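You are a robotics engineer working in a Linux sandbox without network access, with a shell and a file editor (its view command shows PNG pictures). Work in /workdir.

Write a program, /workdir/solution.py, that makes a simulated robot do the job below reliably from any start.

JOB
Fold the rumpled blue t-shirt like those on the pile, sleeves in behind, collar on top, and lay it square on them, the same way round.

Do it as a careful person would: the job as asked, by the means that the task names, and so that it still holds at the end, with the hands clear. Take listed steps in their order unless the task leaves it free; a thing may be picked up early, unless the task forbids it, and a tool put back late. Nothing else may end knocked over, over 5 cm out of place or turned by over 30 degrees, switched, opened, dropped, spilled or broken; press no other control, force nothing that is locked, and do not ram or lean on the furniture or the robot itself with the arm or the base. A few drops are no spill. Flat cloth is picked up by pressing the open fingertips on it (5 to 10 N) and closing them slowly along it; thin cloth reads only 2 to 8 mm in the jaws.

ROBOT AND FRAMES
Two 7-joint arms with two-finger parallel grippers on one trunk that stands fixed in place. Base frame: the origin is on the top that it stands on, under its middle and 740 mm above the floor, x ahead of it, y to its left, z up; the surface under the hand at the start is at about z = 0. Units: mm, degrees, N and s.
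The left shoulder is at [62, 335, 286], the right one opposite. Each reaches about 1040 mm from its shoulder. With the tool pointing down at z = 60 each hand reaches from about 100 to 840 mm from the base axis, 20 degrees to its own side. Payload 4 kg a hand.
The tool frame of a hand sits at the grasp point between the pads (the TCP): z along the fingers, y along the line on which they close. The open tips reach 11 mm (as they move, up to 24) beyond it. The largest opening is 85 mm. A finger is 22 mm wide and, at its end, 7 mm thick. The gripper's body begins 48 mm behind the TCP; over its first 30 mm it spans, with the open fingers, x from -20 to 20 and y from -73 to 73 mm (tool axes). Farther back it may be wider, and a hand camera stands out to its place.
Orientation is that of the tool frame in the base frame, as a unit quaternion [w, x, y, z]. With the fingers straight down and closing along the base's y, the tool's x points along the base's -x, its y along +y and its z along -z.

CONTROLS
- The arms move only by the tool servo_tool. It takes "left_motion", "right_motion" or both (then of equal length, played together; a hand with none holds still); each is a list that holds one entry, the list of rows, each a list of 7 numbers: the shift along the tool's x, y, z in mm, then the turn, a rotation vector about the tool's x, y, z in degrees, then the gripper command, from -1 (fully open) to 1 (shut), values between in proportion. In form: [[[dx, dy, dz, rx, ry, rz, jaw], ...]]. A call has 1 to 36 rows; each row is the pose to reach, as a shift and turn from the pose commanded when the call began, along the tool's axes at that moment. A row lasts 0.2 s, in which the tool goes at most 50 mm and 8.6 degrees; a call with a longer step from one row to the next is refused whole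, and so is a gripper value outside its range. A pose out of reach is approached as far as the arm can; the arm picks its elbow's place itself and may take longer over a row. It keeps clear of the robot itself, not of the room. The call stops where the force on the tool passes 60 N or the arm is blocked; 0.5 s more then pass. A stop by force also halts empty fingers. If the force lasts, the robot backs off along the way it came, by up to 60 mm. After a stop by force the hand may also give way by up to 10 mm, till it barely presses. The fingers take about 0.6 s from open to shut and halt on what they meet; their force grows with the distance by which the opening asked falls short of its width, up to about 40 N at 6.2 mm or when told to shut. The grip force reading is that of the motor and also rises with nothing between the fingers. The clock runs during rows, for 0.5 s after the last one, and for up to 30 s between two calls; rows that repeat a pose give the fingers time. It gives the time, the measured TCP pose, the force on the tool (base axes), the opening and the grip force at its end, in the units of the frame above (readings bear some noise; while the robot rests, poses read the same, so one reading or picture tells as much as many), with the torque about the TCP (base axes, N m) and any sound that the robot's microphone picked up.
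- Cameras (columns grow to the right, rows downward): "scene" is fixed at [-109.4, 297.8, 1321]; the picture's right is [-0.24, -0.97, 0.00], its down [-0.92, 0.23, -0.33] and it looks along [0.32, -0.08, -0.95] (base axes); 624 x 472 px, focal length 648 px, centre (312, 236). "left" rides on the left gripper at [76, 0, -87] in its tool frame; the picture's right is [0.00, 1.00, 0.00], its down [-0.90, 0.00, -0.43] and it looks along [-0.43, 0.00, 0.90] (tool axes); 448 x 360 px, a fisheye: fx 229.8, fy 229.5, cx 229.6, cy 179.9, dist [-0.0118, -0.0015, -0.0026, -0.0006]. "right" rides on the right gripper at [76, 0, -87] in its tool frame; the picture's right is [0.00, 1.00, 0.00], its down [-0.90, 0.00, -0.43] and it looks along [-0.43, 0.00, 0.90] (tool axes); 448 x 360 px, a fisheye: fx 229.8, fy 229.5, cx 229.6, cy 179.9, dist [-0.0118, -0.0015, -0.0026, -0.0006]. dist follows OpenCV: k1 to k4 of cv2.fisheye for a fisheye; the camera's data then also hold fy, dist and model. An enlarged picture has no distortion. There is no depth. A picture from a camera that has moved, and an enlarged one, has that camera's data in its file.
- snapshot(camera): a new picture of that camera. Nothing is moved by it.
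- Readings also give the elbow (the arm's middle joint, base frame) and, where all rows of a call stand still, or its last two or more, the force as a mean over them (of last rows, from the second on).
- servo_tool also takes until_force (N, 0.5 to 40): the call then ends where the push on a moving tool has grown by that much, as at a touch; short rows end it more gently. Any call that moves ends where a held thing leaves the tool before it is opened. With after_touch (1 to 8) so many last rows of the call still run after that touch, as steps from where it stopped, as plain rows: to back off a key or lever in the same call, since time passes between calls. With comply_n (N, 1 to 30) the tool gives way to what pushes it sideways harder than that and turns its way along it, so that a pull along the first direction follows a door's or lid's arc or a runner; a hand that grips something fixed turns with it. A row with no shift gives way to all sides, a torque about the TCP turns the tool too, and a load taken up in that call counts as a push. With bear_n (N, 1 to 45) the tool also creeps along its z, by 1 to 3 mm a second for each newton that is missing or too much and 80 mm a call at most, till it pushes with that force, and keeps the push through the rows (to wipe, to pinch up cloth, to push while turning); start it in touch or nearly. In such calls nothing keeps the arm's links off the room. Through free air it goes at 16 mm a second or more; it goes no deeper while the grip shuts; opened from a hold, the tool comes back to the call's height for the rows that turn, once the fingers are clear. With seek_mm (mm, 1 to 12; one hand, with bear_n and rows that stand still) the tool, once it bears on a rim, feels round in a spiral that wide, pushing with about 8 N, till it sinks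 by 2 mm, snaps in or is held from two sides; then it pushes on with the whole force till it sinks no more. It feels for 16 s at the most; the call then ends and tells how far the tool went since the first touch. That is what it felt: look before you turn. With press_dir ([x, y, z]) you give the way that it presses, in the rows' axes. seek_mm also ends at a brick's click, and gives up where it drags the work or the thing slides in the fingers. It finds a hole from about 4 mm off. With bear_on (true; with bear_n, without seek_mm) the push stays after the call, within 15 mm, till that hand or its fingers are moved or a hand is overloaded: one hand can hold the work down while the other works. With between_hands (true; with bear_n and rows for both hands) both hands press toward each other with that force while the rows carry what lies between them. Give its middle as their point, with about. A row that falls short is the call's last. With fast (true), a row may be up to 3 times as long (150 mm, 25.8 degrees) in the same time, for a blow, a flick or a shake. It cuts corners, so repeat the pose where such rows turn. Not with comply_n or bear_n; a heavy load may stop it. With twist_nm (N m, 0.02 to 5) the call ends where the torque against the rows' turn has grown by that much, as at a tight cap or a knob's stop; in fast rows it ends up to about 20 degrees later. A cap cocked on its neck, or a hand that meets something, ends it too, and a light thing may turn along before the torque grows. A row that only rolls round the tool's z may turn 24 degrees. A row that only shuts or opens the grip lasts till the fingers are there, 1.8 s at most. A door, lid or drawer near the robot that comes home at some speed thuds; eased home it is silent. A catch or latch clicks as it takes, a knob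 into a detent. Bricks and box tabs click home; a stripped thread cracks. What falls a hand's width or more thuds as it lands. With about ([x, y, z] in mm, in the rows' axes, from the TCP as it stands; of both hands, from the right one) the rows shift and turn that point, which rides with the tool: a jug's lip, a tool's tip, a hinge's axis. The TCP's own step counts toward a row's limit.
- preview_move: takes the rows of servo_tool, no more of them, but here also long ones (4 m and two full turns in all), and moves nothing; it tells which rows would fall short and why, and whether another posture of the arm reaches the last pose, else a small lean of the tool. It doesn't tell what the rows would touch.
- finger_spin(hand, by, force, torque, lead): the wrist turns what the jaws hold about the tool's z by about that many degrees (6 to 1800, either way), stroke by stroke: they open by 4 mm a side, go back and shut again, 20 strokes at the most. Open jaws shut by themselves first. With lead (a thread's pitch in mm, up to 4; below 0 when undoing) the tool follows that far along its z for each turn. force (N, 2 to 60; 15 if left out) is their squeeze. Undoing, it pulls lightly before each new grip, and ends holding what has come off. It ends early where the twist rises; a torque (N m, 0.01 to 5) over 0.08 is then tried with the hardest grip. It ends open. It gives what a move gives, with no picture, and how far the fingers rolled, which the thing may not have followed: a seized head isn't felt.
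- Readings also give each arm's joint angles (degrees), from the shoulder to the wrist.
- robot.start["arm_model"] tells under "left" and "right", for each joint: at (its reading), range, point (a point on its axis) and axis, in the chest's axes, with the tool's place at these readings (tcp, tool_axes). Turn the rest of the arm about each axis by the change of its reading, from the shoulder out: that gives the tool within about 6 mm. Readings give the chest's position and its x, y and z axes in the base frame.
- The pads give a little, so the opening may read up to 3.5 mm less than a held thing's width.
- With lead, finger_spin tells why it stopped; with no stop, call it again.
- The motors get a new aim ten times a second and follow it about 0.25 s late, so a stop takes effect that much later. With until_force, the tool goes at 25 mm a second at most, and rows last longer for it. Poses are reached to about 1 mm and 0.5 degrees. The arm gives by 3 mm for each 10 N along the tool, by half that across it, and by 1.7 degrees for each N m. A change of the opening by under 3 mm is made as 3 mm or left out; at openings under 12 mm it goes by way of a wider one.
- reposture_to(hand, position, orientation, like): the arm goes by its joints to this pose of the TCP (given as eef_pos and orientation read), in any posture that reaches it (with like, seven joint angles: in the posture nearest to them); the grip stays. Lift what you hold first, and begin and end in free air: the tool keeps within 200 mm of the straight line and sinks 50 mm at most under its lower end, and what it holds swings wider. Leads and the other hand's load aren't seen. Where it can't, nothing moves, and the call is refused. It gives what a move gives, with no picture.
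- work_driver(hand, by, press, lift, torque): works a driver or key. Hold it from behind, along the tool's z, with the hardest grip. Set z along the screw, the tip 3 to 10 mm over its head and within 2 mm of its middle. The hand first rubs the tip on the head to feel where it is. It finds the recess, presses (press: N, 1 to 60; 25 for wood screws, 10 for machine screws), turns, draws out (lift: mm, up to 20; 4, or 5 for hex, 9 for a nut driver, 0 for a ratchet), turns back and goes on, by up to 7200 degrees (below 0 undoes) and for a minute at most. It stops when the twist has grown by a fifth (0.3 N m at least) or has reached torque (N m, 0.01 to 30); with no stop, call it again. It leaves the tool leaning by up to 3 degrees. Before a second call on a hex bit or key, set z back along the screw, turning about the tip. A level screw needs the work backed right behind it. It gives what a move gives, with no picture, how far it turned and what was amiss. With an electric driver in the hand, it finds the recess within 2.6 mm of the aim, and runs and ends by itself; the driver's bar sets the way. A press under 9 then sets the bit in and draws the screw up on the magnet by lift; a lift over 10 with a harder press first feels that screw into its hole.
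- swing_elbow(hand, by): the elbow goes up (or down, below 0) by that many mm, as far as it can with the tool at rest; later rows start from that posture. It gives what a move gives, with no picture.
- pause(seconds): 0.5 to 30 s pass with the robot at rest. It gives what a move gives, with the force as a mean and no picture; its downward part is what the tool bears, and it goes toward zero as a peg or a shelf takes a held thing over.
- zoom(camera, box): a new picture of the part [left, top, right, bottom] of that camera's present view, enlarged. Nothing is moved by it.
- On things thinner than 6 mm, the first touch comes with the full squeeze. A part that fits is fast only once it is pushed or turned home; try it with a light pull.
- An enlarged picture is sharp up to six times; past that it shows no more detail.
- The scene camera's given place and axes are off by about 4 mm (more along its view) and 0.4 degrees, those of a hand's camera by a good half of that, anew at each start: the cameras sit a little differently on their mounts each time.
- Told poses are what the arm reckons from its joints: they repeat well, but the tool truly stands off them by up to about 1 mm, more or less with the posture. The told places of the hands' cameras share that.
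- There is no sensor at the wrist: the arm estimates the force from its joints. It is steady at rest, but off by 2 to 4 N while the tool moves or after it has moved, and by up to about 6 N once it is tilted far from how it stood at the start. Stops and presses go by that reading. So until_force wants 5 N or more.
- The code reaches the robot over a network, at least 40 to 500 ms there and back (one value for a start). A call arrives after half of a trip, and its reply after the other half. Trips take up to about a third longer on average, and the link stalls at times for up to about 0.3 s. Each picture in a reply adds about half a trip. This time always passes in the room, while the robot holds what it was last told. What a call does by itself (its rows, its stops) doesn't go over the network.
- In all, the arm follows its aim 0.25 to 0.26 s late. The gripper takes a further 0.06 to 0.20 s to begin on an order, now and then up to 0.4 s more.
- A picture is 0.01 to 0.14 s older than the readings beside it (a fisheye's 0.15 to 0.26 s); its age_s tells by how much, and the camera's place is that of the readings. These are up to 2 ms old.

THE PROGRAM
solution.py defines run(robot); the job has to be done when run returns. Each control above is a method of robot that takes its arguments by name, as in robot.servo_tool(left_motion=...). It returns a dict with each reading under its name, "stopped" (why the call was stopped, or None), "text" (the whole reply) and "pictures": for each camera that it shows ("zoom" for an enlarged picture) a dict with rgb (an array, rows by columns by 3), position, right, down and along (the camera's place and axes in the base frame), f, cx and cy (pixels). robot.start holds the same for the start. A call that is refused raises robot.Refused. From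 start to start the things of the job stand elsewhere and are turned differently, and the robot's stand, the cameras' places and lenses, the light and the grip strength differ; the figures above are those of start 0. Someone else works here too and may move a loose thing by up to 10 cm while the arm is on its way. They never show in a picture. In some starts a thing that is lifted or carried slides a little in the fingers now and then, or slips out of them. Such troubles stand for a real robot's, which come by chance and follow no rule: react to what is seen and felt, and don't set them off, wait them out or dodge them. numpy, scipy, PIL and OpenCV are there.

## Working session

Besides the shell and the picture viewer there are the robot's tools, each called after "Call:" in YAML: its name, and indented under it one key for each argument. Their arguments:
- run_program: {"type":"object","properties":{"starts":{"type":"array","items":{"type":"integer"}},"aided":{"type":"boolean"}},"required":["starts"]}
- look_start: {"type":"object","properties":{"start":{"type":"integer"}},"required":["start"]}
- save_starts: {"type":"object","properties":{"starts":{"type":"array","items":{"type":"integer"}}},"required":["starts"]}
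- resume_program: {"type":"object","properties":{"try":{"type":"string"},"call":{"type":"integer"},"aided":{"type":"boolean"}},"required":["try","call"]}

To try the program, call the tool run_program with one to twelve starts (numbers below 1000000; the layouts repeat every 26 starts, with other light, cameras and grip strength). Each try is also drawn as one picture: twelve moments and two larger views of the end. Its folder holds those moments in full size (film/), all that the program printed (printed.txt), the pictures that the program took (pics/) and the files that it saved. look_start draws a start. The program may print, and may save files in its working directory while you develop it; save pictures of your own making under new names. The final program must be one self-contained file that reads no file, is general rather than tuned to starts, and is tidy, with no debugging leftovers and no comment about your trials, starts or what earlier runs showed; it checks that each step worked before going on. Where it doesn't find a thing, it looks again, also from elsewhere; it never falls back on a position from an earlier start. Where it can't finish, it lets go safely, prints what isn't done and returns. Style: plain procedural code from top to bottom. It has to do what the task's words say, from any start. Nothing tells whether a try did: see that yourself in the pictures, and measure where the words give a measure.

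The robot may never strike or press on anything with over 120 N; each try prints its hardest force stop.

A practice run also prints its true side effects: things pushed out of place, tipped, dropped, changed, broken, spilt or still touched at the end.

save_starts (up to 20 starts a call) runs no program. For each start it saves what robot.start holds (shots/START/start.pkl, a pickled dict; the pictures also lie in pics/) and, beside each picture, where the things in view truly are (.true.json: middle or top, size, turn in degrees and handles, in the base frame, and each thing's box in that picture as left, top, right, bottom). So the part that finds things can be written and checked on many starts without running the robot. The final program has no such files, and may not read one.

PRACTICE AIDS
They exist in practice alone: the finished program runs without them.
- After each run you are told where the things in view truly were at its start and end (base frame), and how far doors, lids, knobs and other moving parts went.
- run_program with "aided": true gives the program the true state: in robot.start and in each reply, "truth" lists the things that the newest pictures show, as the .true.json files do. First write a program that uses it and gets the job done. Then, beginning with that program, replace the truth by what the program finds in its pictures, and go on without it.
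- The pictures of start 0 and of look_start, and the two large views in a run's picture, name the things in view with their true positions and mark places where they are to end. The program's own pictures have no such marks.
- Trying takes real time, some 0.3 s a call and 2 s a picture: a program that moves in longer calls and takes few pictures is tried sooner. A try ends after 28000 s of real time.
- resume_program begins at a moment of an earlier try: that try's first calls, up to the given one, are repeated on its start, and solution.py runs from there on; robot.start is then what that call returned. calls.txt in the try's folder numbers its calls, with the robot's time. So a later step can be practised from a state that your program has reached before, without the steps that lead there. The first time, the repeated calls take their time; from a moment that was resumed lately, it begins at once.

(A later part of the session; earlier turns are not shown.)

Call:
run_program:
  starts: [37,42,44,48,51,60,91,40,87,73,82,41]

```text
start 37: the program ran to its end; ended at 392 s after 131 calls; force stops 0; side effects: crew shirt is still touched; picture: runs/020_start37/film.png
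truly, at the start (base frame, mm): blue t-shirt middle [146.0, -102.0, 45.0], its own corners (two of the hem, then the upper outer ends) [[141.0, -113.0, 55.0], [231.0, -116.0, 2.0], [163.0, -123.0, 1.0], [180.0, 19.0, 1.0]], the middle of its top edge [161.0, -67.0, 4.0], 13% lying open; folded blue t-shirt middle [471.0, -412.0, 29.0], turned -55.0 degrees; folded blue t-shirt middle [481.0, -400.0, 9.0], turned -58.0 degrees
truly, at the end (base frame, mm): blue t-shirt middle [162.0, 24.0, 125.0], its own corners (two of the hem, then the upper outer ends) [[432.0, -130.0, 2.0], [155.0, 40.0, 1.0], [61.0, 73.0, 497.0], [252.0, -114.0, 5.0]], the middle of its top edge [127.0, 0.0, 136.0], 17% lying open; folded blue t-shirt middle [471.0, -412.0, 29.0], turned -55.0 degrees; folded blue t-shirt middle [481.0, -400.0, 9.0], turned -58.0 degrees
Not done: EXC                                                         ^^^^^^^^^^^^^^^^^^^^^^^^^
TimeoutError: CAP

start 42: the program ran to its end; ended at 432 s after 127 calls; force stops 0; side effects: crew shirt is still touched; picture: runs/020_start42/film.png
truly, at the start (base frame, mm): blue t-shirt middle [122.0, -142.0, 45.0], its own corners (two of the hem, then the upper outer ends) [[114.0, -152.0, 55.0], [200.0, -178.0, 2.0], [133.0, -167.0, 1.0], [187.0, -35.0, 1.0]], the middle of its top edge [146.0, -112.0, 4.0], 13% lying open; folded blue t-shirt middle [502.0, -415.0, 29.0], turned -45.0 degrees; folded blue t-shirt middle [512.0, -400.0, 9.0], turned -48.0 degrees
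truly, at the end (base frame, mm): blue t-shirt middle [569.0, -184.0, 405.0], its own corners (two of the hem, then the upper outer ends) [[319.0, 133.0, 554.0], [509.0, -100.0, 270.0], [794.0, -489.0, 554.0], [476.0, -42.0, 131.0]], the middle of its top edge [698.0, -328.0, 238.0], 14% lying open
Starting again: the left hand has lost the shirt
Starting again: stopped in row 24 (right hand): the arm was blocked; the commanded pose is now the measured one
Not done: EXC                                                         ^^^^^^^^^^^^^^^^^^^^^^^^^
TimeoutError: CAP

start 44: the program ran to its end; ended at 249 s after 85 calls; force stops 0; side effects: none; picture: runs/020_start44/film.png
truly, at the start (base frame, mm): blue t-shirt middle [192.0, -131.0, 45.0], its own corners (two of the hem, then the upper outer ends) [[182.0, -138.0, 55.0], [256.0, -190.0, 1.0], [196.0, -158.0, 1.0], [288.0, -49.0, 1.0]], the middle of its top edge [225.0, -110.0, 4.0], 13% lying open; folded blue t-shirt middle [467.0, -438.0, 29.0], turned -28.0 degrees; folded blue t-shirt middle [469.0, -424.0, 9.0], turned -30.0 degrees
truly, at the end (base frame, mm): blue t-shirt middle [462.0, -448.0, 52.0], its own corners (two of the hem, then the upper outer ends) [[501.0, -322.0, 41.0], [587.0, -348.0, 41.0], [456.0, -414.0, 54.0], [494.0, -407.0, 60.0]], the middle of its top edge [554.0, -283.0, 41.0], 30% lying open; blank steel bracket middle [516.0, 587.0, 168.0], turned 147.0 degrees; sanding stone middle [622.0, 438.0, 177.0], turned 140.0 degrees; folded blue t-shirt middle [467.0, -438.0, 29.0], turned -28.0 degrees; cardboard sheet middle [624.0, 680.0, 162.0], turned 135.0 degrees; folded blue t-shirt middle [469.0, -424.0, 9.0], turned -30.0 degrees
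The shirt lies folded on the pile.

start 48: the program ran to its end; ended at 406 s after 148 calls; force stops 0; side effects: none; picture: runs/020_start48/film.png
truly, at the start (base frame, mm): blue t-shirt middle [157.0, -18.0, 45.0], its own corners (two of the hem, then the upper outer ends) [[148.0, -26.0, 55.0], [230.0, -65.0, 2.0], [165.0, -44.0, 1.0], [238.0, 79.0, 1.0]], the middle of its top edge [186.0, 8.0, 4.0], 13% lying open; folded blue t-shirt middle [467.0, -388.0, 29.0], turned -23.0 degrees; folded blue t-shirt middle [471.0, -378.0, 9.0], turned -26.0 degrees
truly, at the end (base frame, mm): blue t-shirt middle [473.0, -382.0, 52.0], its own corners (two of the hem, then the upper outer ends) [[483.0, -253.0, 41.0], [558.0, -272.0, 52.0], [492.0, -296.0, 40.0], [495.0, -358.0, 62.0]], the middle of its top edge [550.0, -211.0, 25.0], 29% lying open; folded blue t-shirt middle [468.0, -388.0, 29.0], turned -24.0 degrees; folded blue t-shirt middle [471.0, -378.0, 9.0], turned -27.0 degrees
Starting again: an arm has fallen short
Not done: EXC                                                         ^^^^^^^^^^^^^^^^^^^^^^^^^
TimeoutError: CAP

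start 51: the program ran to its end; ended at 235 s after 79 calls; force stops 0; side effects: none; picture: runs/020_start51/film.png
truly, at the start (base frame, mm): blue t-shirt middle [170.0, -145.0, 45.0], its own corners (two of the hem, then the upper outer ends) [[159.0, -150.0, 55.0], [225.0, -211.0, 1.0], [169.0, -172.0, 1.0], [275.0, -76.0, 1.0]], the middle of its top edge [204.0, -128.0, 4.0], 13% lying open; folded blue t-shirt middle [476.0, -463.0, 29.0], turned -36.0 degrees; folded blue t-shirt middle [475.0, -442.0, 9.0], turned -39.0 degrees
truly, at the end (base frame, mm): blue t-shirt middle [471.0, -480.0, 55.0], its own corners (two of the hem, then the upper outer ends) [[529.0, -374.0, 42.0], [547.0, -414.0, 49.0], [483.0, -430.0, 40.0], [530.0, -445.0, 51.0]], the middle of its top edge [594.0, -322.0, 41.0], 30% lying open; blank steel bracket middle [516.0, 587.0, 168.0], turned 147.0 degrees; sanding stone middle [622.0, 438.0, 177.0], turned 140.0 degrees; folded blue t-shirt middle [476.0, -463.0, 29.0], turned -36.0 degrees; cardboard sheet middle [624.0, 680.0, 162.0], turned 135.0 degrees; folded blue t-shirt middle [475.0, -442.0, 9.0], turned -39.0 degrees; felt dauber middle [693.0, 608.0, 201.0], turned 135.0 degrees
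The shirt lies folded on the pile.

start 60: the program ran to its end; ended at 364 s after 130 calls; force stops 0; side effects: none; picture: runs/020_start60/film.png
truly, at the start (base frame, mm): blue t-shirt middle [213.0, -97.0, 45.0], its own corners (two of the hem, then the upper outer ends) [[205.0, -105.0, 55.0], [289.0, -138.0, 1.0], [223.0, -122.0, 1.0], [286.0, 6.0, 1.0]], the middle of its top edge [239.0, -68.0, 4.0], 13% lying open; folded blue t-shirt middle [462.0, -513.0, 29.0], turned -43.0 degrees; folded blue t-shirt middle [470.0, -497.0, 9.0], turned -46.0 degrees
truly, at the end (base frame, mm): blue t-shirt middle [461.0, -521.0, 51.0], its own corners (two of the hem, then the upper outer ends) [[525.0, -409.0, 41.0], [614.0, -472.0, 42.0], [501.0, -479.0, 40.0], [503.0, -496.0, 60.0]], the middle of its top edge [593.0, -393.0, 41.0], 30% lying open; folded blue t-shirt middle [462.0, -513.0, 29.0], turned -43.0 degrees; cardboard sheet middle [624.0, 680.0, 162.0], turned 135.0 degrees; folded blue t-shirt middle [470.0, -497.0, 9.0], turned -46.0 degrees
Starting again: an arm has fallen short
Stopped while putting the shirt down: an arm has fallen short
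The shirt lies folded on the pile.

start 91: the program ran to its end; ended at 303 s after 99 calls; force stops 0; side effects: none; picture: runs/020_start91/film.png
truly, at the start (base frame, mm): blue t-shirt middle [140.0, -100.0, 45.0], its own corners (two of the hem, then the upper outer ends) [[130.0, -107.0, 55.0], [208.0, -153.0, 1.0], [145.0, -126.0, 1.0], [228.0, -11.0, 1.0]], the middle of its top edge [170.0, -76.0, 4.0], 13% lying open; folded blue t-shirt middle [506.0, -367.0, 29.0], turned -51.0 degrees; folded blue t-shirt middle [519.0, -357.0, 9.0], turned -53.0 degrees
truly, at the end (base frame, mm): blue t-shirt middle [503.0, -374.0, 52.0], its own corners (two of the hem, then the upper outer ends) [[577.0, -269.0, 42.0], [629.0, -318.0, 41.0], [559.0, -353.0, 40.0], [569.0, -359.0, 53.0]], the middle of its top edge [655.0, -261.0, 41.0], 29% lying open; sanding stone middle [587.0, 474.0, 177.0], turned 140.0 degrees; felt dauber middle [658.0, 643.0, 201.0], turned 135.0 degrees; cardboard sheet middle [588.0, 716.0, 162.0], turned 135.0 degrees; folded blue t-shirt middle [506.0, -367.0, 29.0], turned -51.0 degrees; folded blue t-shirt middle [519.0, -357.0, 9.0], turned -53.0 degrees
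The shirt lies folded on the pile.

start 40: the program ran to its end; ended at 440 s after 149 calls; force stops 0; side effects: crew shirt is still touched; picture: runs/020_start40/film.png
truly, at the start (base frame, mm): blue t-shirt middle [203.0, 139.0, 45.0], its own corners (two of the hem, then the upper outer ends) [[194.0, 147.0, 55.0], [168.0, 60.0, 2.0], [179.0, 128.0, 1.0], [311.0, 75.0, 1.0]], the middle of its top edge [234.0, 115.0, 4.0], 13% lying open
truly, at the end (base frame, mm): blue t-shirt middle [363.0, 159.0, 7.0], its own corners (two of the hem, then the upper outer ends) [[301.0, 392.0, 2.0], [597.0, 64.0, 7.0], [572.0, 14.0, 4.0], [244.0, 361.0, 1.0]], the middle of its top edge [499.0, 293.0, 2.0], 49% lying open
Not done: EXC                                                         ^^^^^^^^^^^^^^^^^^^^^^^^^
TimeoutError: CAP

start 87: the program ran to its end; ended at 462 s after 150 calls; force stops 0; side effects: crew shirt is still touched; picture: runs/020_start87/film.png
truly, at the start (base frame, mm): blue t-shirt middle [172.0, 158.0, 45.0], its own corners (two of the hem, then the upper outer ends) [[167.0, 169.0, 55.0], [108.0, 100.0, 2.0], [145.0, 157.0, 1.0], [245.0, 55.0, 1.0]], the middle of its top edge [190.0, 124.0, 4.0], 13% lying open
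truly, at the end (base frame, mm): blue t-shirt middle [-267.0, -202.0, 400.0], its own corners (two of the hem, then the upper outer ends) [[-161.0, -272.0, 447.0], [-170.0, -274.0, 219.0], [-253.0, -245.0, 90.0], [-201.0, -235.0, 384.0]], the middle of its top edge [-168.0, -348.0, 433.0], 8% lying open
Not done: EXC                                                         ^^^^^^^^^^^^^^^^^^^^^^^^^
TimeoutError: CAP

start 73: the program ran to its end; ended at 478 s after 152 calls; force stops 0; side effects: crew shirt is still touched; picture: runs/020_start73/film.png
truly, at the start (base frame, mm): blue t-shirt middle [257.0, -150.0, 45.0], its own corners (two of the hem, then the upper outer ends) [[265.0, -140.0, 55.0], [178.0, -116.0, 2.0], [246.0, -126.0, 1.0], [194.0, -258.0, 1.0]], the middle of its top edge [234.0, -181.0, 4.0], 13% lying open
truly, at the end (base frame, mm): blue t-shirt middle [-183.0, 162.0, 51.0], its own corners (two of the hem, then the upper outer ends) [[-256.0, 44.0, 41.0], [-327.0, 110.0, 41.0], [-239.0, 120.0, 40.0], [-242.0, 145.0, 60.0]], the middle of its top edge [-321.0, 34.0, 39.0], 29% lying open; folded blue t-shirt middle [-197.0, 156.0, 9.0], turned 126.0 degrees; folded blue t-shirt middle [-184.0, 166.0, 29.0], turned 129.0 degrees
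Not done: EXC                                                         ^^^^^^^^^^^^^^^^^^^^^^^^^
TimeoutError: CAP

start 82: the program ran to its end; ended at 209 s after 78 calls; force stops 0; side effects: none; picture: runs/020_start82/film.png
truly, at the start (base frame, mm): blue t-shirt middle [402.0, -306.0, 45.0], its own corners (two of the hem, then the upper outer ends) [[414.0, -307.0, 55.0], [384.0, -221.0, 2.0], [415.0, -282.0, 1.0], [277.0, -317.0, 1.0]], the middle of its top edge [364.0, -304.0, 4.0], 13% lying open; folded blue t-shirt middle [377.0, 154.0, 29.0], turned 95.0 degrees; folded blue t-shirt middle [362.0, 145.0, 9.0], turned 92.0 degrees
truly, at the end (base frame, mm): blue t-shirt middle [380.0, 154.0, 51.0], its own corners (two of the hem, then the upper outer ends) [[226.0, 107.0, 41.0], [232.0, 197.0, 41.0], [341.0, 131.0, 48.0], [324.0, 172.0, 50.0]], the middle of its top edge [203.0, 140.0, 41.0], 30% lying open; folded blue t-shirt middle [377.0, 154.0, 29.0], turned 95.0 degrees; folded blue t-shirt middle [362.0, 145.0, 9.0], turned 92.0 degrees
The shirt lies folded on the pile.

start 41: the program ran to its end; ended at 431 s after 145 calls; force stops 0; side effects: none; picture: runs/020_start41/film.png
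truly, at the start (base frame, mm): blue t-shirt middle [163.0, -62.0, 45.0], its own corners (two of the hem, then the upper outer ends) [[152.0, -65.0, 55.0], [207.0, -137.0, 2.0], [158.0, -88.0, 1.0], [278.0, -12.0, 1.0]], the middle of its top edge [200.0, -51.0, 4.0], 13% lying open; folded blue t-shirt middle [244.0, -606.0, 29.0], turned -86.0 degrees; folded blue t-shirt middle [260.0, -597.0, 9.0], turned -89.0 degrees; sanding stone middle [900.0, -30.0, 177.0], turned 95.0 degrees; blank steel bracket middle [930.0, 150.0, 168.0], turned 102.0 degrees
truly, at the end (base frame, mm): blue t-shirt middle [270.0, -115.0, 53.0], its own corners (two of the hem, then the upper outer ends) [[195.0, -67.0, 2.0], [242.0, -144.0, 3.0], [319.0, -141.0, 109.0], [323.0, -61.0, 6.0]], the middle of its top edge [357.0, -87.0, 69.0], 11% lying open
Starting again: the left hand has lost the shirt
Not done: EXC                                                         ^^^^^^^^^^^^^^^^^^^^^^^^^
TimeoutError: CAP
```

```bash
cd /workdir; for s in 37 42 44 48 51 60 91 40 87 73 82 41; do echo "== $s"; awk '/^  [0-9]+ t /{t=$3} /^(spread|lay flat|length fold|side fold|final|VERDICT|TROUBLE|PUT|MISSED|lengths|waist|off pile|hem|REFUSED)/{print t, $0}' runs/020_start$s/log.txt | sed 's/np.float64//; s/\[\[[^ ]*\]\] //g' | cut -c1-120; done
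```

```text
== 37
74.7 spread left [308,-356]@-144.0 -1 cost 9
148.0 spread left [310,-326]@-147.5 -1 cost 12
170.5 lay flat [457,5]@71.3 down to [228,-334]@-122.0 cost 133 run 430 left -1.0
207.2 waist [226,208] cost 0
207.2 length fold [250,-364]@-118.8 to [212,78]@136.0 cost 167
251.7 lengths 345 skew -1.1 [234,246]
253.5 side fold [194,80]@135.4 1 left cost 3 to [616,-312]@33.8 [[456,-240],[265,-368]]
291.8 final ('[-18,-7]', (3.2)) past 13 sticks 6 creases 1062
291.8 VERDICT False
291.8 off pile right [516,-259]
347.1 spread right [310,-352]@-142.5 -1 cost 51
== 42
92.9 spread left [314,-358]@-142.0 -1 cost 16
140.4 TROUBLE the left hand has lost the shirt
216.7 spread left [310,-366]@-143.0 -1 cost 16
278.2 spread left [294,-314]@-150.0 -1 cost 27
305.9 lay flat [478,15]@72.7 up to [566,-344]@-48.0 cost 139 run 430 left 1.0
337.0 TROUBLE stopped in row 24 (right hand): the arm was blocked; the commanded pose is now the measured one
424.3 spread left [310,-366]@-143.0 -1 cost 16
== 44
102.0 spread left [316,-394]@-140.0 -1 cost 0
129.5 lay flat [393,-60]@73.6 down to [178,-302]@-134.5 cost 141 run 430 left -1.0
168.7 waist [239,207] cost 0
168.7 length fold [184,-329]@-130.1 to [220,60]@130.5 cost 203
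214.7 lengths 352 skew 1.0 [246,239]
216.5 side fold [201,68]@131.5 1 left cost 0 to [548,-274]@62.1 [[373,-286],[262,-496]]
246.9 final ('[-2,-3]', (0.6)) past 13 sticks 6 creases 75
246.9 VERDICT True
== 48
79.7 spread left [304,-318]@-147.5 -1 cost 11
95.1 TROUBLE an arm has fallen short
158.1 spread left [314,-330]@-141.5 -1 cost 3
228.2 spread left [314,-330]@-141.5 -1 cost 3
273.2 spread left [294,-308]@-149.0 -1 cost 17
295.9 lay flat [437,17]@69.3 down to [196,-246]@-130.0 cost 185 run 380 left -1.0
331.0 waist [239,201] cost 0
331.0 length fold [204,-263]@-128.4 to [224,56]@130.0 cost 303
376.2 lengths 352 skew -2.3 [246,232]
377.8 side fold [195,67]@129.3 1 left cost 11 to [543,-216]@65.0 [[369,-238],[268,-453]]
== 51
89.4 spread left [304,-366]@-145.0 -1 cost 16
109.5 lay flat [429,-64]@71.7 down to [178,-302]@-134.5 cost 102 run 430 left -1.0
152.5 waist [242,205] cost 0
152.5 length fold [194,-323]@-130.5 to [226,60]@132.5 cost 118
197.7 lengths 358 skew 1.3 [246,246]
199.3 side fold [207,71]@132.9 1 left cost 0 to [591,-314]@53.1 [[412,-305],[270,-493]]
231.9 final ('[3,-7]', (0.4)) past 6 sticks 6 creases 68
231.9 VERDICT True
== 60
79.7 spread left [314,-336]@-141.5 -1 cost 12
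108.5 lay flat [361,-12]@85.7 down to [550,172]@51.5 cost 77 run 380 left 1.0
135.1 TROUBLE an arm has fallen short
144.6 PUT DOWN 0 an arm has fallen short
232.6 spread left [304,-318]@-147.5 -1 cost 19
254.9 lay flat [440,25]@73.4 down to [178,-302]@-134.5 cost 81 run 430 left -1.0
288.8 waist [237,206] cost 0
288.8 length fold [174,-317]@-132.9 to [260,26]@132.5 cost 78
328.8 lengths 353 skew -0.5 [246,241]
330.2 side fold [245,29]@132.6 1 left cost 17 to [588,-386]@46.1 [[416,-349],[250,-521]]
362.2 final ('[1,6]', (4.2)) past 11 sticks 10 creases 6
362.2 VERDICT True
== 91
83.8 spread left [300,-284]@-146.5 -1 cost 32
156.7 spread left [304,-288]@-146.5 -1 cost 30
176.3 lay flat [409,51]@77.8 down to [240,-324]@-117.5 cost 166 run 430 left -1.0
216.4 waist [235,206] cost 0
216.4 length fold [261,-340]@-114.5 to [202,84]@137.5 cost 214
261.9 lengths 356 skew -1.8 [241,246]
263.4 side fold [180,99]@137.0 1 left cost 3 to [657,-252]@38.7 [[490,-195],[304,-344]]
301.2 final ('[-3,-2]', (3.2)) past 7 sticks 4 creases 6
301.2 VERDICT True
== 40
94.8 spread left [126,216]@170.0 -1 cost 32
145.4 spread right [136,254]@169.0 -1 cost 36
168.8 lay flat [360,-35]@-56.8 down to [158,306]@139.5 cost 70 run 380 left -1.0
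203.0 waist [209,231] cost 0
203.0 length fold [130,303]@141.9 to [214,274]@154.0 cost 182
233.6 lengths 382 skew 3.5 [244,246]
278.3 spread left [126,216]@170.0 -1 cost 32
328.7 spread left [126,216]@170.0 -1 cost 32
352.1 lay flat [445,405]@32.7 up to [574,-44]@-45.0 cost 157 run 380 left 1.0
385.2 waist [219,231] cost 0
385.2 length fold [571,-52]@-44.6 to [490,294]@45.0 cost 200
417.8 lengths 362 skew 0.3 [245,235]
426.8 side fold [516,287]@43.6 1 left cost 24 to [-59,-278]@-36.0 [[-59,-94],[-247,42]]
== 87
89.0 spread left [126,216]@170.0 -1 cost 21
139.3 spread right [140,254]@169.0 -1 cost 29
163.6 lay flat [380,78]@-49.6 down to [30,278]@171.5 cost 69 run 430 left -1.0
200.2 waist [214,230] cost 0
200.2 length fold [27,289]@171.4 to [220,280]@154.0 cost 207
236.9 lengths 365 skew 4.6 [236,246]
280.3 spread left [126,216]@170.0 -1 cost 21
330.1 spread left [132,226]@169.0 -1 cost 30
353.5 lay flat [454,433]@28.8 down to [30,278]@171.5 cost 69 run 430 left -1.0
391.4 waist [232,201] cost 0
391.4 length fold [17,262]@175.7 to [228,284]@150.5 cost 216
423.7 lengths 349 skew 2.5 [244,246]
431.6 side fold [217,291]@151.9 1 left cost 57 to [-135,-328]@-39.3 [[-112,-154],[-293,-6]]
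== 73
93.1 spread left [142,-258]@-168.0 -1 cost 2
119.1 lay flat [405,1]@53.4 down to [36,-278]@-170.0 cost 11 run 480 left -1.0
163.6 waist [244,205] cost 0
163.6 length fold [29,-256]@-172.4 to [316,2]@116.0 cost 167
207.7 lengths 356 skew -0.6 [246,246]
217.2 side fold [300,16]@116.0 1 left cost 15 to [-328,45]@-140.9 [[-160,-11],[25,140]]
267.3 final ('[4,2]', (4.4)) past 16 sticks 12 creases 143
267.3 VERDICT False
267.3 off pile left [-205,273]
338.0 spread left [136,-256]@-170.0 -1 cost 1
360.3 lay flat [470,-433]@-33.0 down to [36,-278]@-170.0 cost 11 run 480 left -1.0
395.6 waist [211,230] cost 0
395.6 length fold [25,-300]@-167.5 to [326,-8]@113.5 cost 143
433.2 lengths 351 skew 1.5 [238,246]
441.9 side fold [341,21]@112.2 1 left cost 17 to [-328,44]@-140.7 [[-162,-13],[21,137]]
== 82
72.0 spread left [190,-356]@-165.0 -1 cost 10
97.2 lay flat [413,-81]@58.4 down to [46,-374]@179.0 cost -8 run 560 left -1.0
130.1 waist [241,219] cost 0
130.1 length fold [42,-368]@177.4 to [328,-4]@114.0 cost 59
173.2 lengths 344 skew -0.8 [243,246]
181.1 side fold [321,-6]@114.2 1 left cost 1 to [195,143]@-176.6 [[297,0],[526,13]]
208.0 final ('[-7,-4]', (0.8)) past 12 sticks 5 creases 12
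208.0 VERDICT True
== 41
78.8 spread left [176,-294]@-164.0 -1 cost 19
101.1 lay flat [345,9]@64.0 down to [54,-296]@-164.0 cost 82 run 480 left -1.0
135.1 waist [231,209] cost 0
135.1 length fold [32,-320]@-160.0 to [180,208]@161.5 cost 203
180.2 lengths 368 skew -4.1 [244,242]
232.3 spread left [176,-294]@-164.0 -1 cost 19
283.8 spread left [176,-294]@-164.0 -1 cost 19
359.2 spread right [214,-314]@-159.0 -1 cost 75
382.4 lay flat [594,-422]@-17.5 up to [664,-124]@11.5 cost 39 run 430 left 1.0
406.9 TROUBLE the left hand has lost the shirt
```

```bash
cd /workdir && cat tools/pack.py; python3 tools/pack.py 020 44 48 51 60 91 40 87 73 82 41 37 42 2>&1 | tail -3
```

```text
# pack.py RUN starts... : enlarged views of the packet
import sys; sys.path[:0]=['/workdir/tools']
from fin import *
ims=[];lab=[]
for i in sys.argv[2:]:
    d=f'/workdir/runs/{sys.argv[1]}_start{i}'; fs=sorted(glob.glob(d+'/pics/*zoom*.png')); fin=re.findall(r'\nfinal (.*)',open(d+'/log.txt').read())
    for f,t in list(zip(fs,fin))[:1 if len(fs)>4 else 4]:
        im=cv2.imread(f); s=min(620/im.shape[1],480/im.shape[0]); im=cv2.resize(im,None,fx=s,fy=s,interpolation=cv2.INTER_CUBIC); o=np.zeros((480,620,3),np.uint8); o[:im.shape[0],:im.shape[1]]=np.clip(im*1.3,0,255)[:480,:620]
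        ims.append(o); lab.append(str(i)+' '+t.replace('np.float64',''))
mont(ims,3,'/workdir/view/a.png',1 if len(ims)<=12 else 0.8,lab)
```

View /workdir/view/a.png

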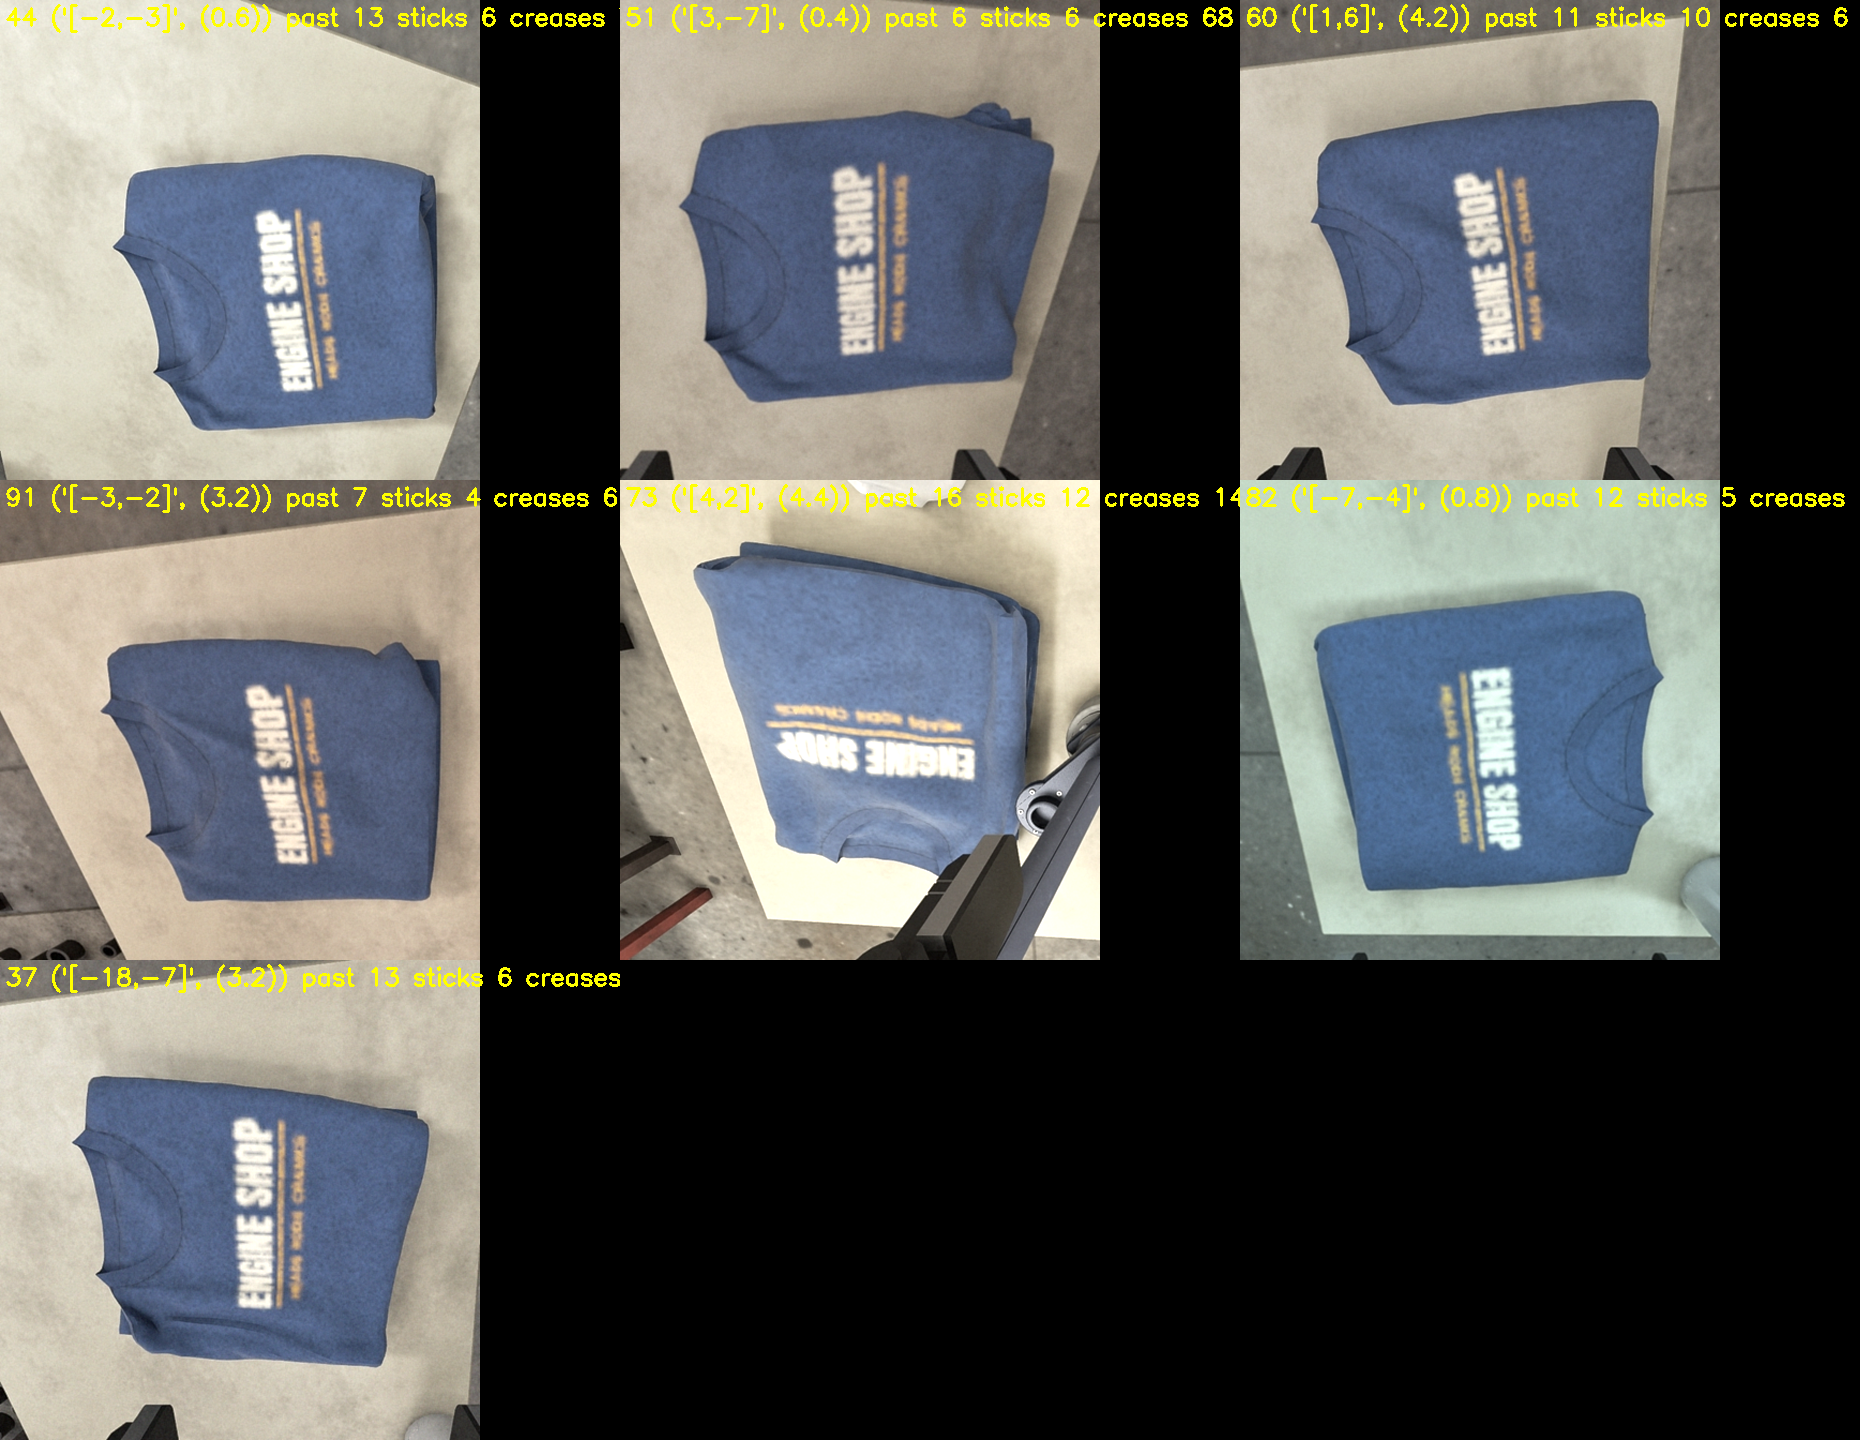

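```bash
cd /workdir && for s in 42 48 60 41; do echo "=== $s"; grep -B11 "^TROUBLE" runs/020_start$s/log.txt | sed 's/ real [0-9]*//; s/out of reach, approached as far as the arm can: row [0-9]* //; s/(1 is at the shoulder)//' | cut -c1-190; done
```

```text
=== 42
   option right [430,-272] 1 [405,-270] True 529
corner left [405,-270] sleeve left True
  39 t 117.9  l[432,-110,424] f[0,-2,0] o85.3 J[46,36,-10,35,6,103,-92] r[354,-500,424] f[-1,1,2] o85.3 J[-32,4,-2,81,0,95,0]
  40 t 121.0  l[406,-268,88] f[0,-1,0] o50.5 J[55,67,-18,36,17,79,-34] r[354,-500,424] f[-2,0,2] o85.3 J[-32,4,-2,81,0,95,0]
  41 t 124.5  l[406,-268,28] f[0,-1,3] o50.5 J[55,70,-18,40,18,72,-35] r[354,-500,424] f[-2,0,2] o85.3 J[-32,4,-2,81,0,95,0]
  42 t 131.6  l[406,-269,28] f[-1,-2,7] o1.1 J[55,70,-18,39,17,72,-34] r[354,-500,424] f[-2,0,2] o85.3 J[-32,4,-2,81,0,95,0]
trail left [434,-122]@152.0 cost 72
  43 t 133.8  l[404,-267,219] f[-1,-1,0] o0.0 J[56,59,-18,29,15,90,-33] r[354,-500,424] f[-2,0,2] o85.3 J[-32,4,-2,81,0,95,0]
   OFF left [-1,1,-5] 0.3 []
   make way [64,20,40,356,942,1582,2837]
  44 t 140.4  l[54,83,502] f[0,-2,0] o0.0 J[38,-15,-33,80,-11,105,-24] r[316,-375,424] f[-1,0,3] o85.3 J[-23,-7,-11,91,-1,96,2]
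TROUBLE the left hand has lost the shirt
--
   OFF right [1,-2,-5] 0.7 []
  97 t 324.9 stopped in row 8 (right hand): the force on the tool changed by as much as was asked; the commanded pose now lies on the row's line, as far along as the tool got l[201,-41,470] 
   OFF left [11,-4,1] 0.5 ["stopped in row 8 (right hand): the force on the tool changed by as much as was asked; the commanded pose now lies on the row's line, as far along as the tool got"
   OFF right [-11,4,0] 0.8 ["stopped in row 8 (right hand): the force on the tool changed by as much as was asked; the commanded pose now lies on the row's line, as far along as the tool got
taut 487 from 446, grips 440
   steered 9 ['[0,0]', '[36,-2]']
  98 t 330.2  l[405,187,709] f[-1,-4,-1] o3.2 J[61,-3,34,40,4,104,114] r[44,-153,698] f[1,2,-1] o3.2 J[-2,-45,6,68,-45,113,-148]
   OFF right [0,4,-5] 0.7 []
  99 t 337.0 stopped in row 24 (right hand): the arm was blocked; the commanded pose is now the measured one l[582,-1,183] f[-2,-3,-4] o3.2 J[46,51,33,56,-26,81,120] r[220,-309,187] f[-2,-1,
   OFF left [-101,109,125] 11.0 ['stopped in row 24 (right hand): the arm was blocked; the commanded pose is now the measured one']
   OFF right [-103,116,119] 9.1 ['stopped in row 24 (right hand): the arm was blocked; the commanded pose is now the measured one']
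TROUBLE stopped in row 24 (right hand): the arm was blocked; the commanded pose is now the measured one
=== 48
   OFF right [-9,13,-2] 0.9 ['right hand (row 1: joint 1 at its end ; short by 15.0 mm and 0.0 degrees)']
taut 826 from 656, grips 2
  38 t 93.5  l[390,228,395] f[0,-3,0] o3.6 J[10,4,-8,86,0,90,16] r[832,-462,400] f[2,5,0] o2.8 J[-175,-57,-90,31,-84,85,22]
   OFF left [302,193,332] 19.0 ['right hand (row 7: joint 1 at its end ; short by 15.0 mm and 3.0 degrees)']
   OFF right [306,204,336] 36.4 ['right hand (row 7: joint 1 at its end ; short by 15.0 mm and 3.0 degrees)']
  39 t 94.3  l[366,211,368] f[1,-2,0] o3.6 J[12,2,-10,93,0,85,12] r[825,-465,393] f[0,5,-1] o2.8 J[-175,-57,-90,32,-83,86,24]
   OFF left [277,176,305] 19.1 ['right hand (row 1: joint 1 at its end ; short by 43.0 mm and 7.0 degrees)']
   OFF right [299,201,329] 35.0 ['right hand (row 1: joint 1 at its end ; short by 43.0 mm and 7.0 degrees)']
  40 t 95.1  l[340,194,340] f[1,-2,1] o3.6 J[14,1,-12,100,0,80,8] r[819,-468,387] f[0,7,-3] o2.8 J[-175,-58,-87,33,-86,87,24]
   OFF left [251,160,277] 19.0 ['right hand (row 1: joint 1 at its end ; short by 73.0 mm and 11.0 degrees)']
   OFF right [293,198,323] 33.7 ['right hand (row 1: joint 1 at its end ; short by 73.0 mm and 11.0 degrees)']
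TROUBLE an arm has fallen short
=== 60
   OFF left [-8,0,1] 1.1 ["stopped in row 8 (right hand): the force on the tool changed by as much as was asked; the commanded pose now lies on the row's line, as far along as the tool got"]
   OFF right [7,0,1] 0.3 ["stopped in row 8 (right hand): the force on the tool changed by as much as was asked; the commanded pose now lies on the row's line, as far along as the tool got"]
taut 480 from 428, grips 440
   steered 18 ['[0,0]', '[10,1]']
  43 t 128.5  l[105,11,704] f[2,-2,0] o2.9 J[-8,-18,-32,49,-44,112,-18] r[467,-297,709] f[-1,0,-2] o4.3 J[119,-11,80,37,31,106,126]
   OFF left [1,-4,-5] 0.8 []
  44 t 134.1  l[282,224,86] f[2,-2,0] o2.9 J[-114,-28,-120,138,-44,36,67] r[643,-92,109] f[-4,0,1] o4.3 J[175,-76,95,60,75,93,86]
   OFF left [-23,-25,27] 0.6 ['right hand (row 19: joint 1 at its end ; short by 35.0 mm and 0.0 degrees)']
   OFF right [-38,-43,50] 0.5 ['right hand (row 19: joint 1 at its end ; short by 35.0 mm and 0.0 degrees)']
  45 t 135.1  l[306,249,59] f[2,-2,0] o2.9 J[-127,-33,-127,137,-51,33,79] r[644,-91,108] f[-3,0,0] o4.3 J[175,-76,95,60,75,93,86]
   OFF right [-37,-42,49] 0.5 ['right hand (row 1: joint 1 at its end ; short by 74.0 mm and 0.0 degrees)']
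TROUBLE an arm has fallen short
=== 41
  127 t 392.9  l[582,-183,28] f[0,2,-1] o44.5 J[48,85,11,2,-4,93,60] r[452,-618,26] f[0,-2,2] o44.2 J[-24,46,20,99,-22,39,57]
  128 t 393.9  l[582,-183,28] f[1,2,-2] o44.5 J[48,85,11,2,-4,93,60] r[452,-617,25] f[-1,-2,3] o44.2 J[-24,46,20,99,-22,39,57]
  129 t 394.8  l[582,-183,28] f[1,2,-2] o44.5 J[48,85,11,2,-4,93,60] r[452,-615,25] f[0,-3,2] o44.2 J[-24,45,20,99,-22,39,57]
  130 t 396.3  l[582,-183,28] f[1,2,-2] o36.5 J[48,85,11,2,-4,93,60] r[451,-612,26] f[1,-3,4] o33.9 J[-24,45,19,99,-22,40,57]
  131 t 397.7  l[582,-183,28] f[1,2,-2] o28.5 J[48,85,11,2,-4,93,60] r[452,-607,26] f[1,-2,2] o27.2 J[-23,45,19,100,-22,38,57]
  132 t 399.2  l[582,-183,29] f[1,2,-2] o18.2 J[48,85,11,2,-4,93,60] r[452,-602,26] f[0,-2,5] o19.2 J[-23,45,19,101,-22,38,57]
  133 t 400.6  l[582,-183,29] f[1,2,-2] o1.3 J[48,85,11,2,-4,93,60] r[451,-595,26] f[2,-2,6] o3.2 J[-22,44,19,102,-22,38,56]
  134 t 404.8  l[506,-100,474] f[0,3,1] o0.6 J[56,38,45,28,-34,103,73] r[378,-516,472] f[0,-1,0] o2.9 J[-10,8,25,68,-3,104,37]
  135 t 406.9 stopped in row 7 (left hand): the force on the tool changed by as much as was asked; the commanded pose now lies on the row's line, as far along as the tool got l[513,-77,474] 
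   OFF left [-2,-12,0] 0.5 ["stopped in row 7 (left hand): the force on the tool changed by as much as was asked; the commanded pose now lies on the row's line, as far along as the tool got"
   OFF right [5,10,-2] 0.3 ["stopped in row 7 (left hand): the force on the tool changed by as much as was asked; the commanded pose now lies on the row's line, as far along as the tool got"
TROUBLE the left hand has lost the shirt
```

```bash
cd /workdir && python3 tools/seq.py 020 40 87 41 42 48 2>&1 | tail -3
```

```text
(no output)
```

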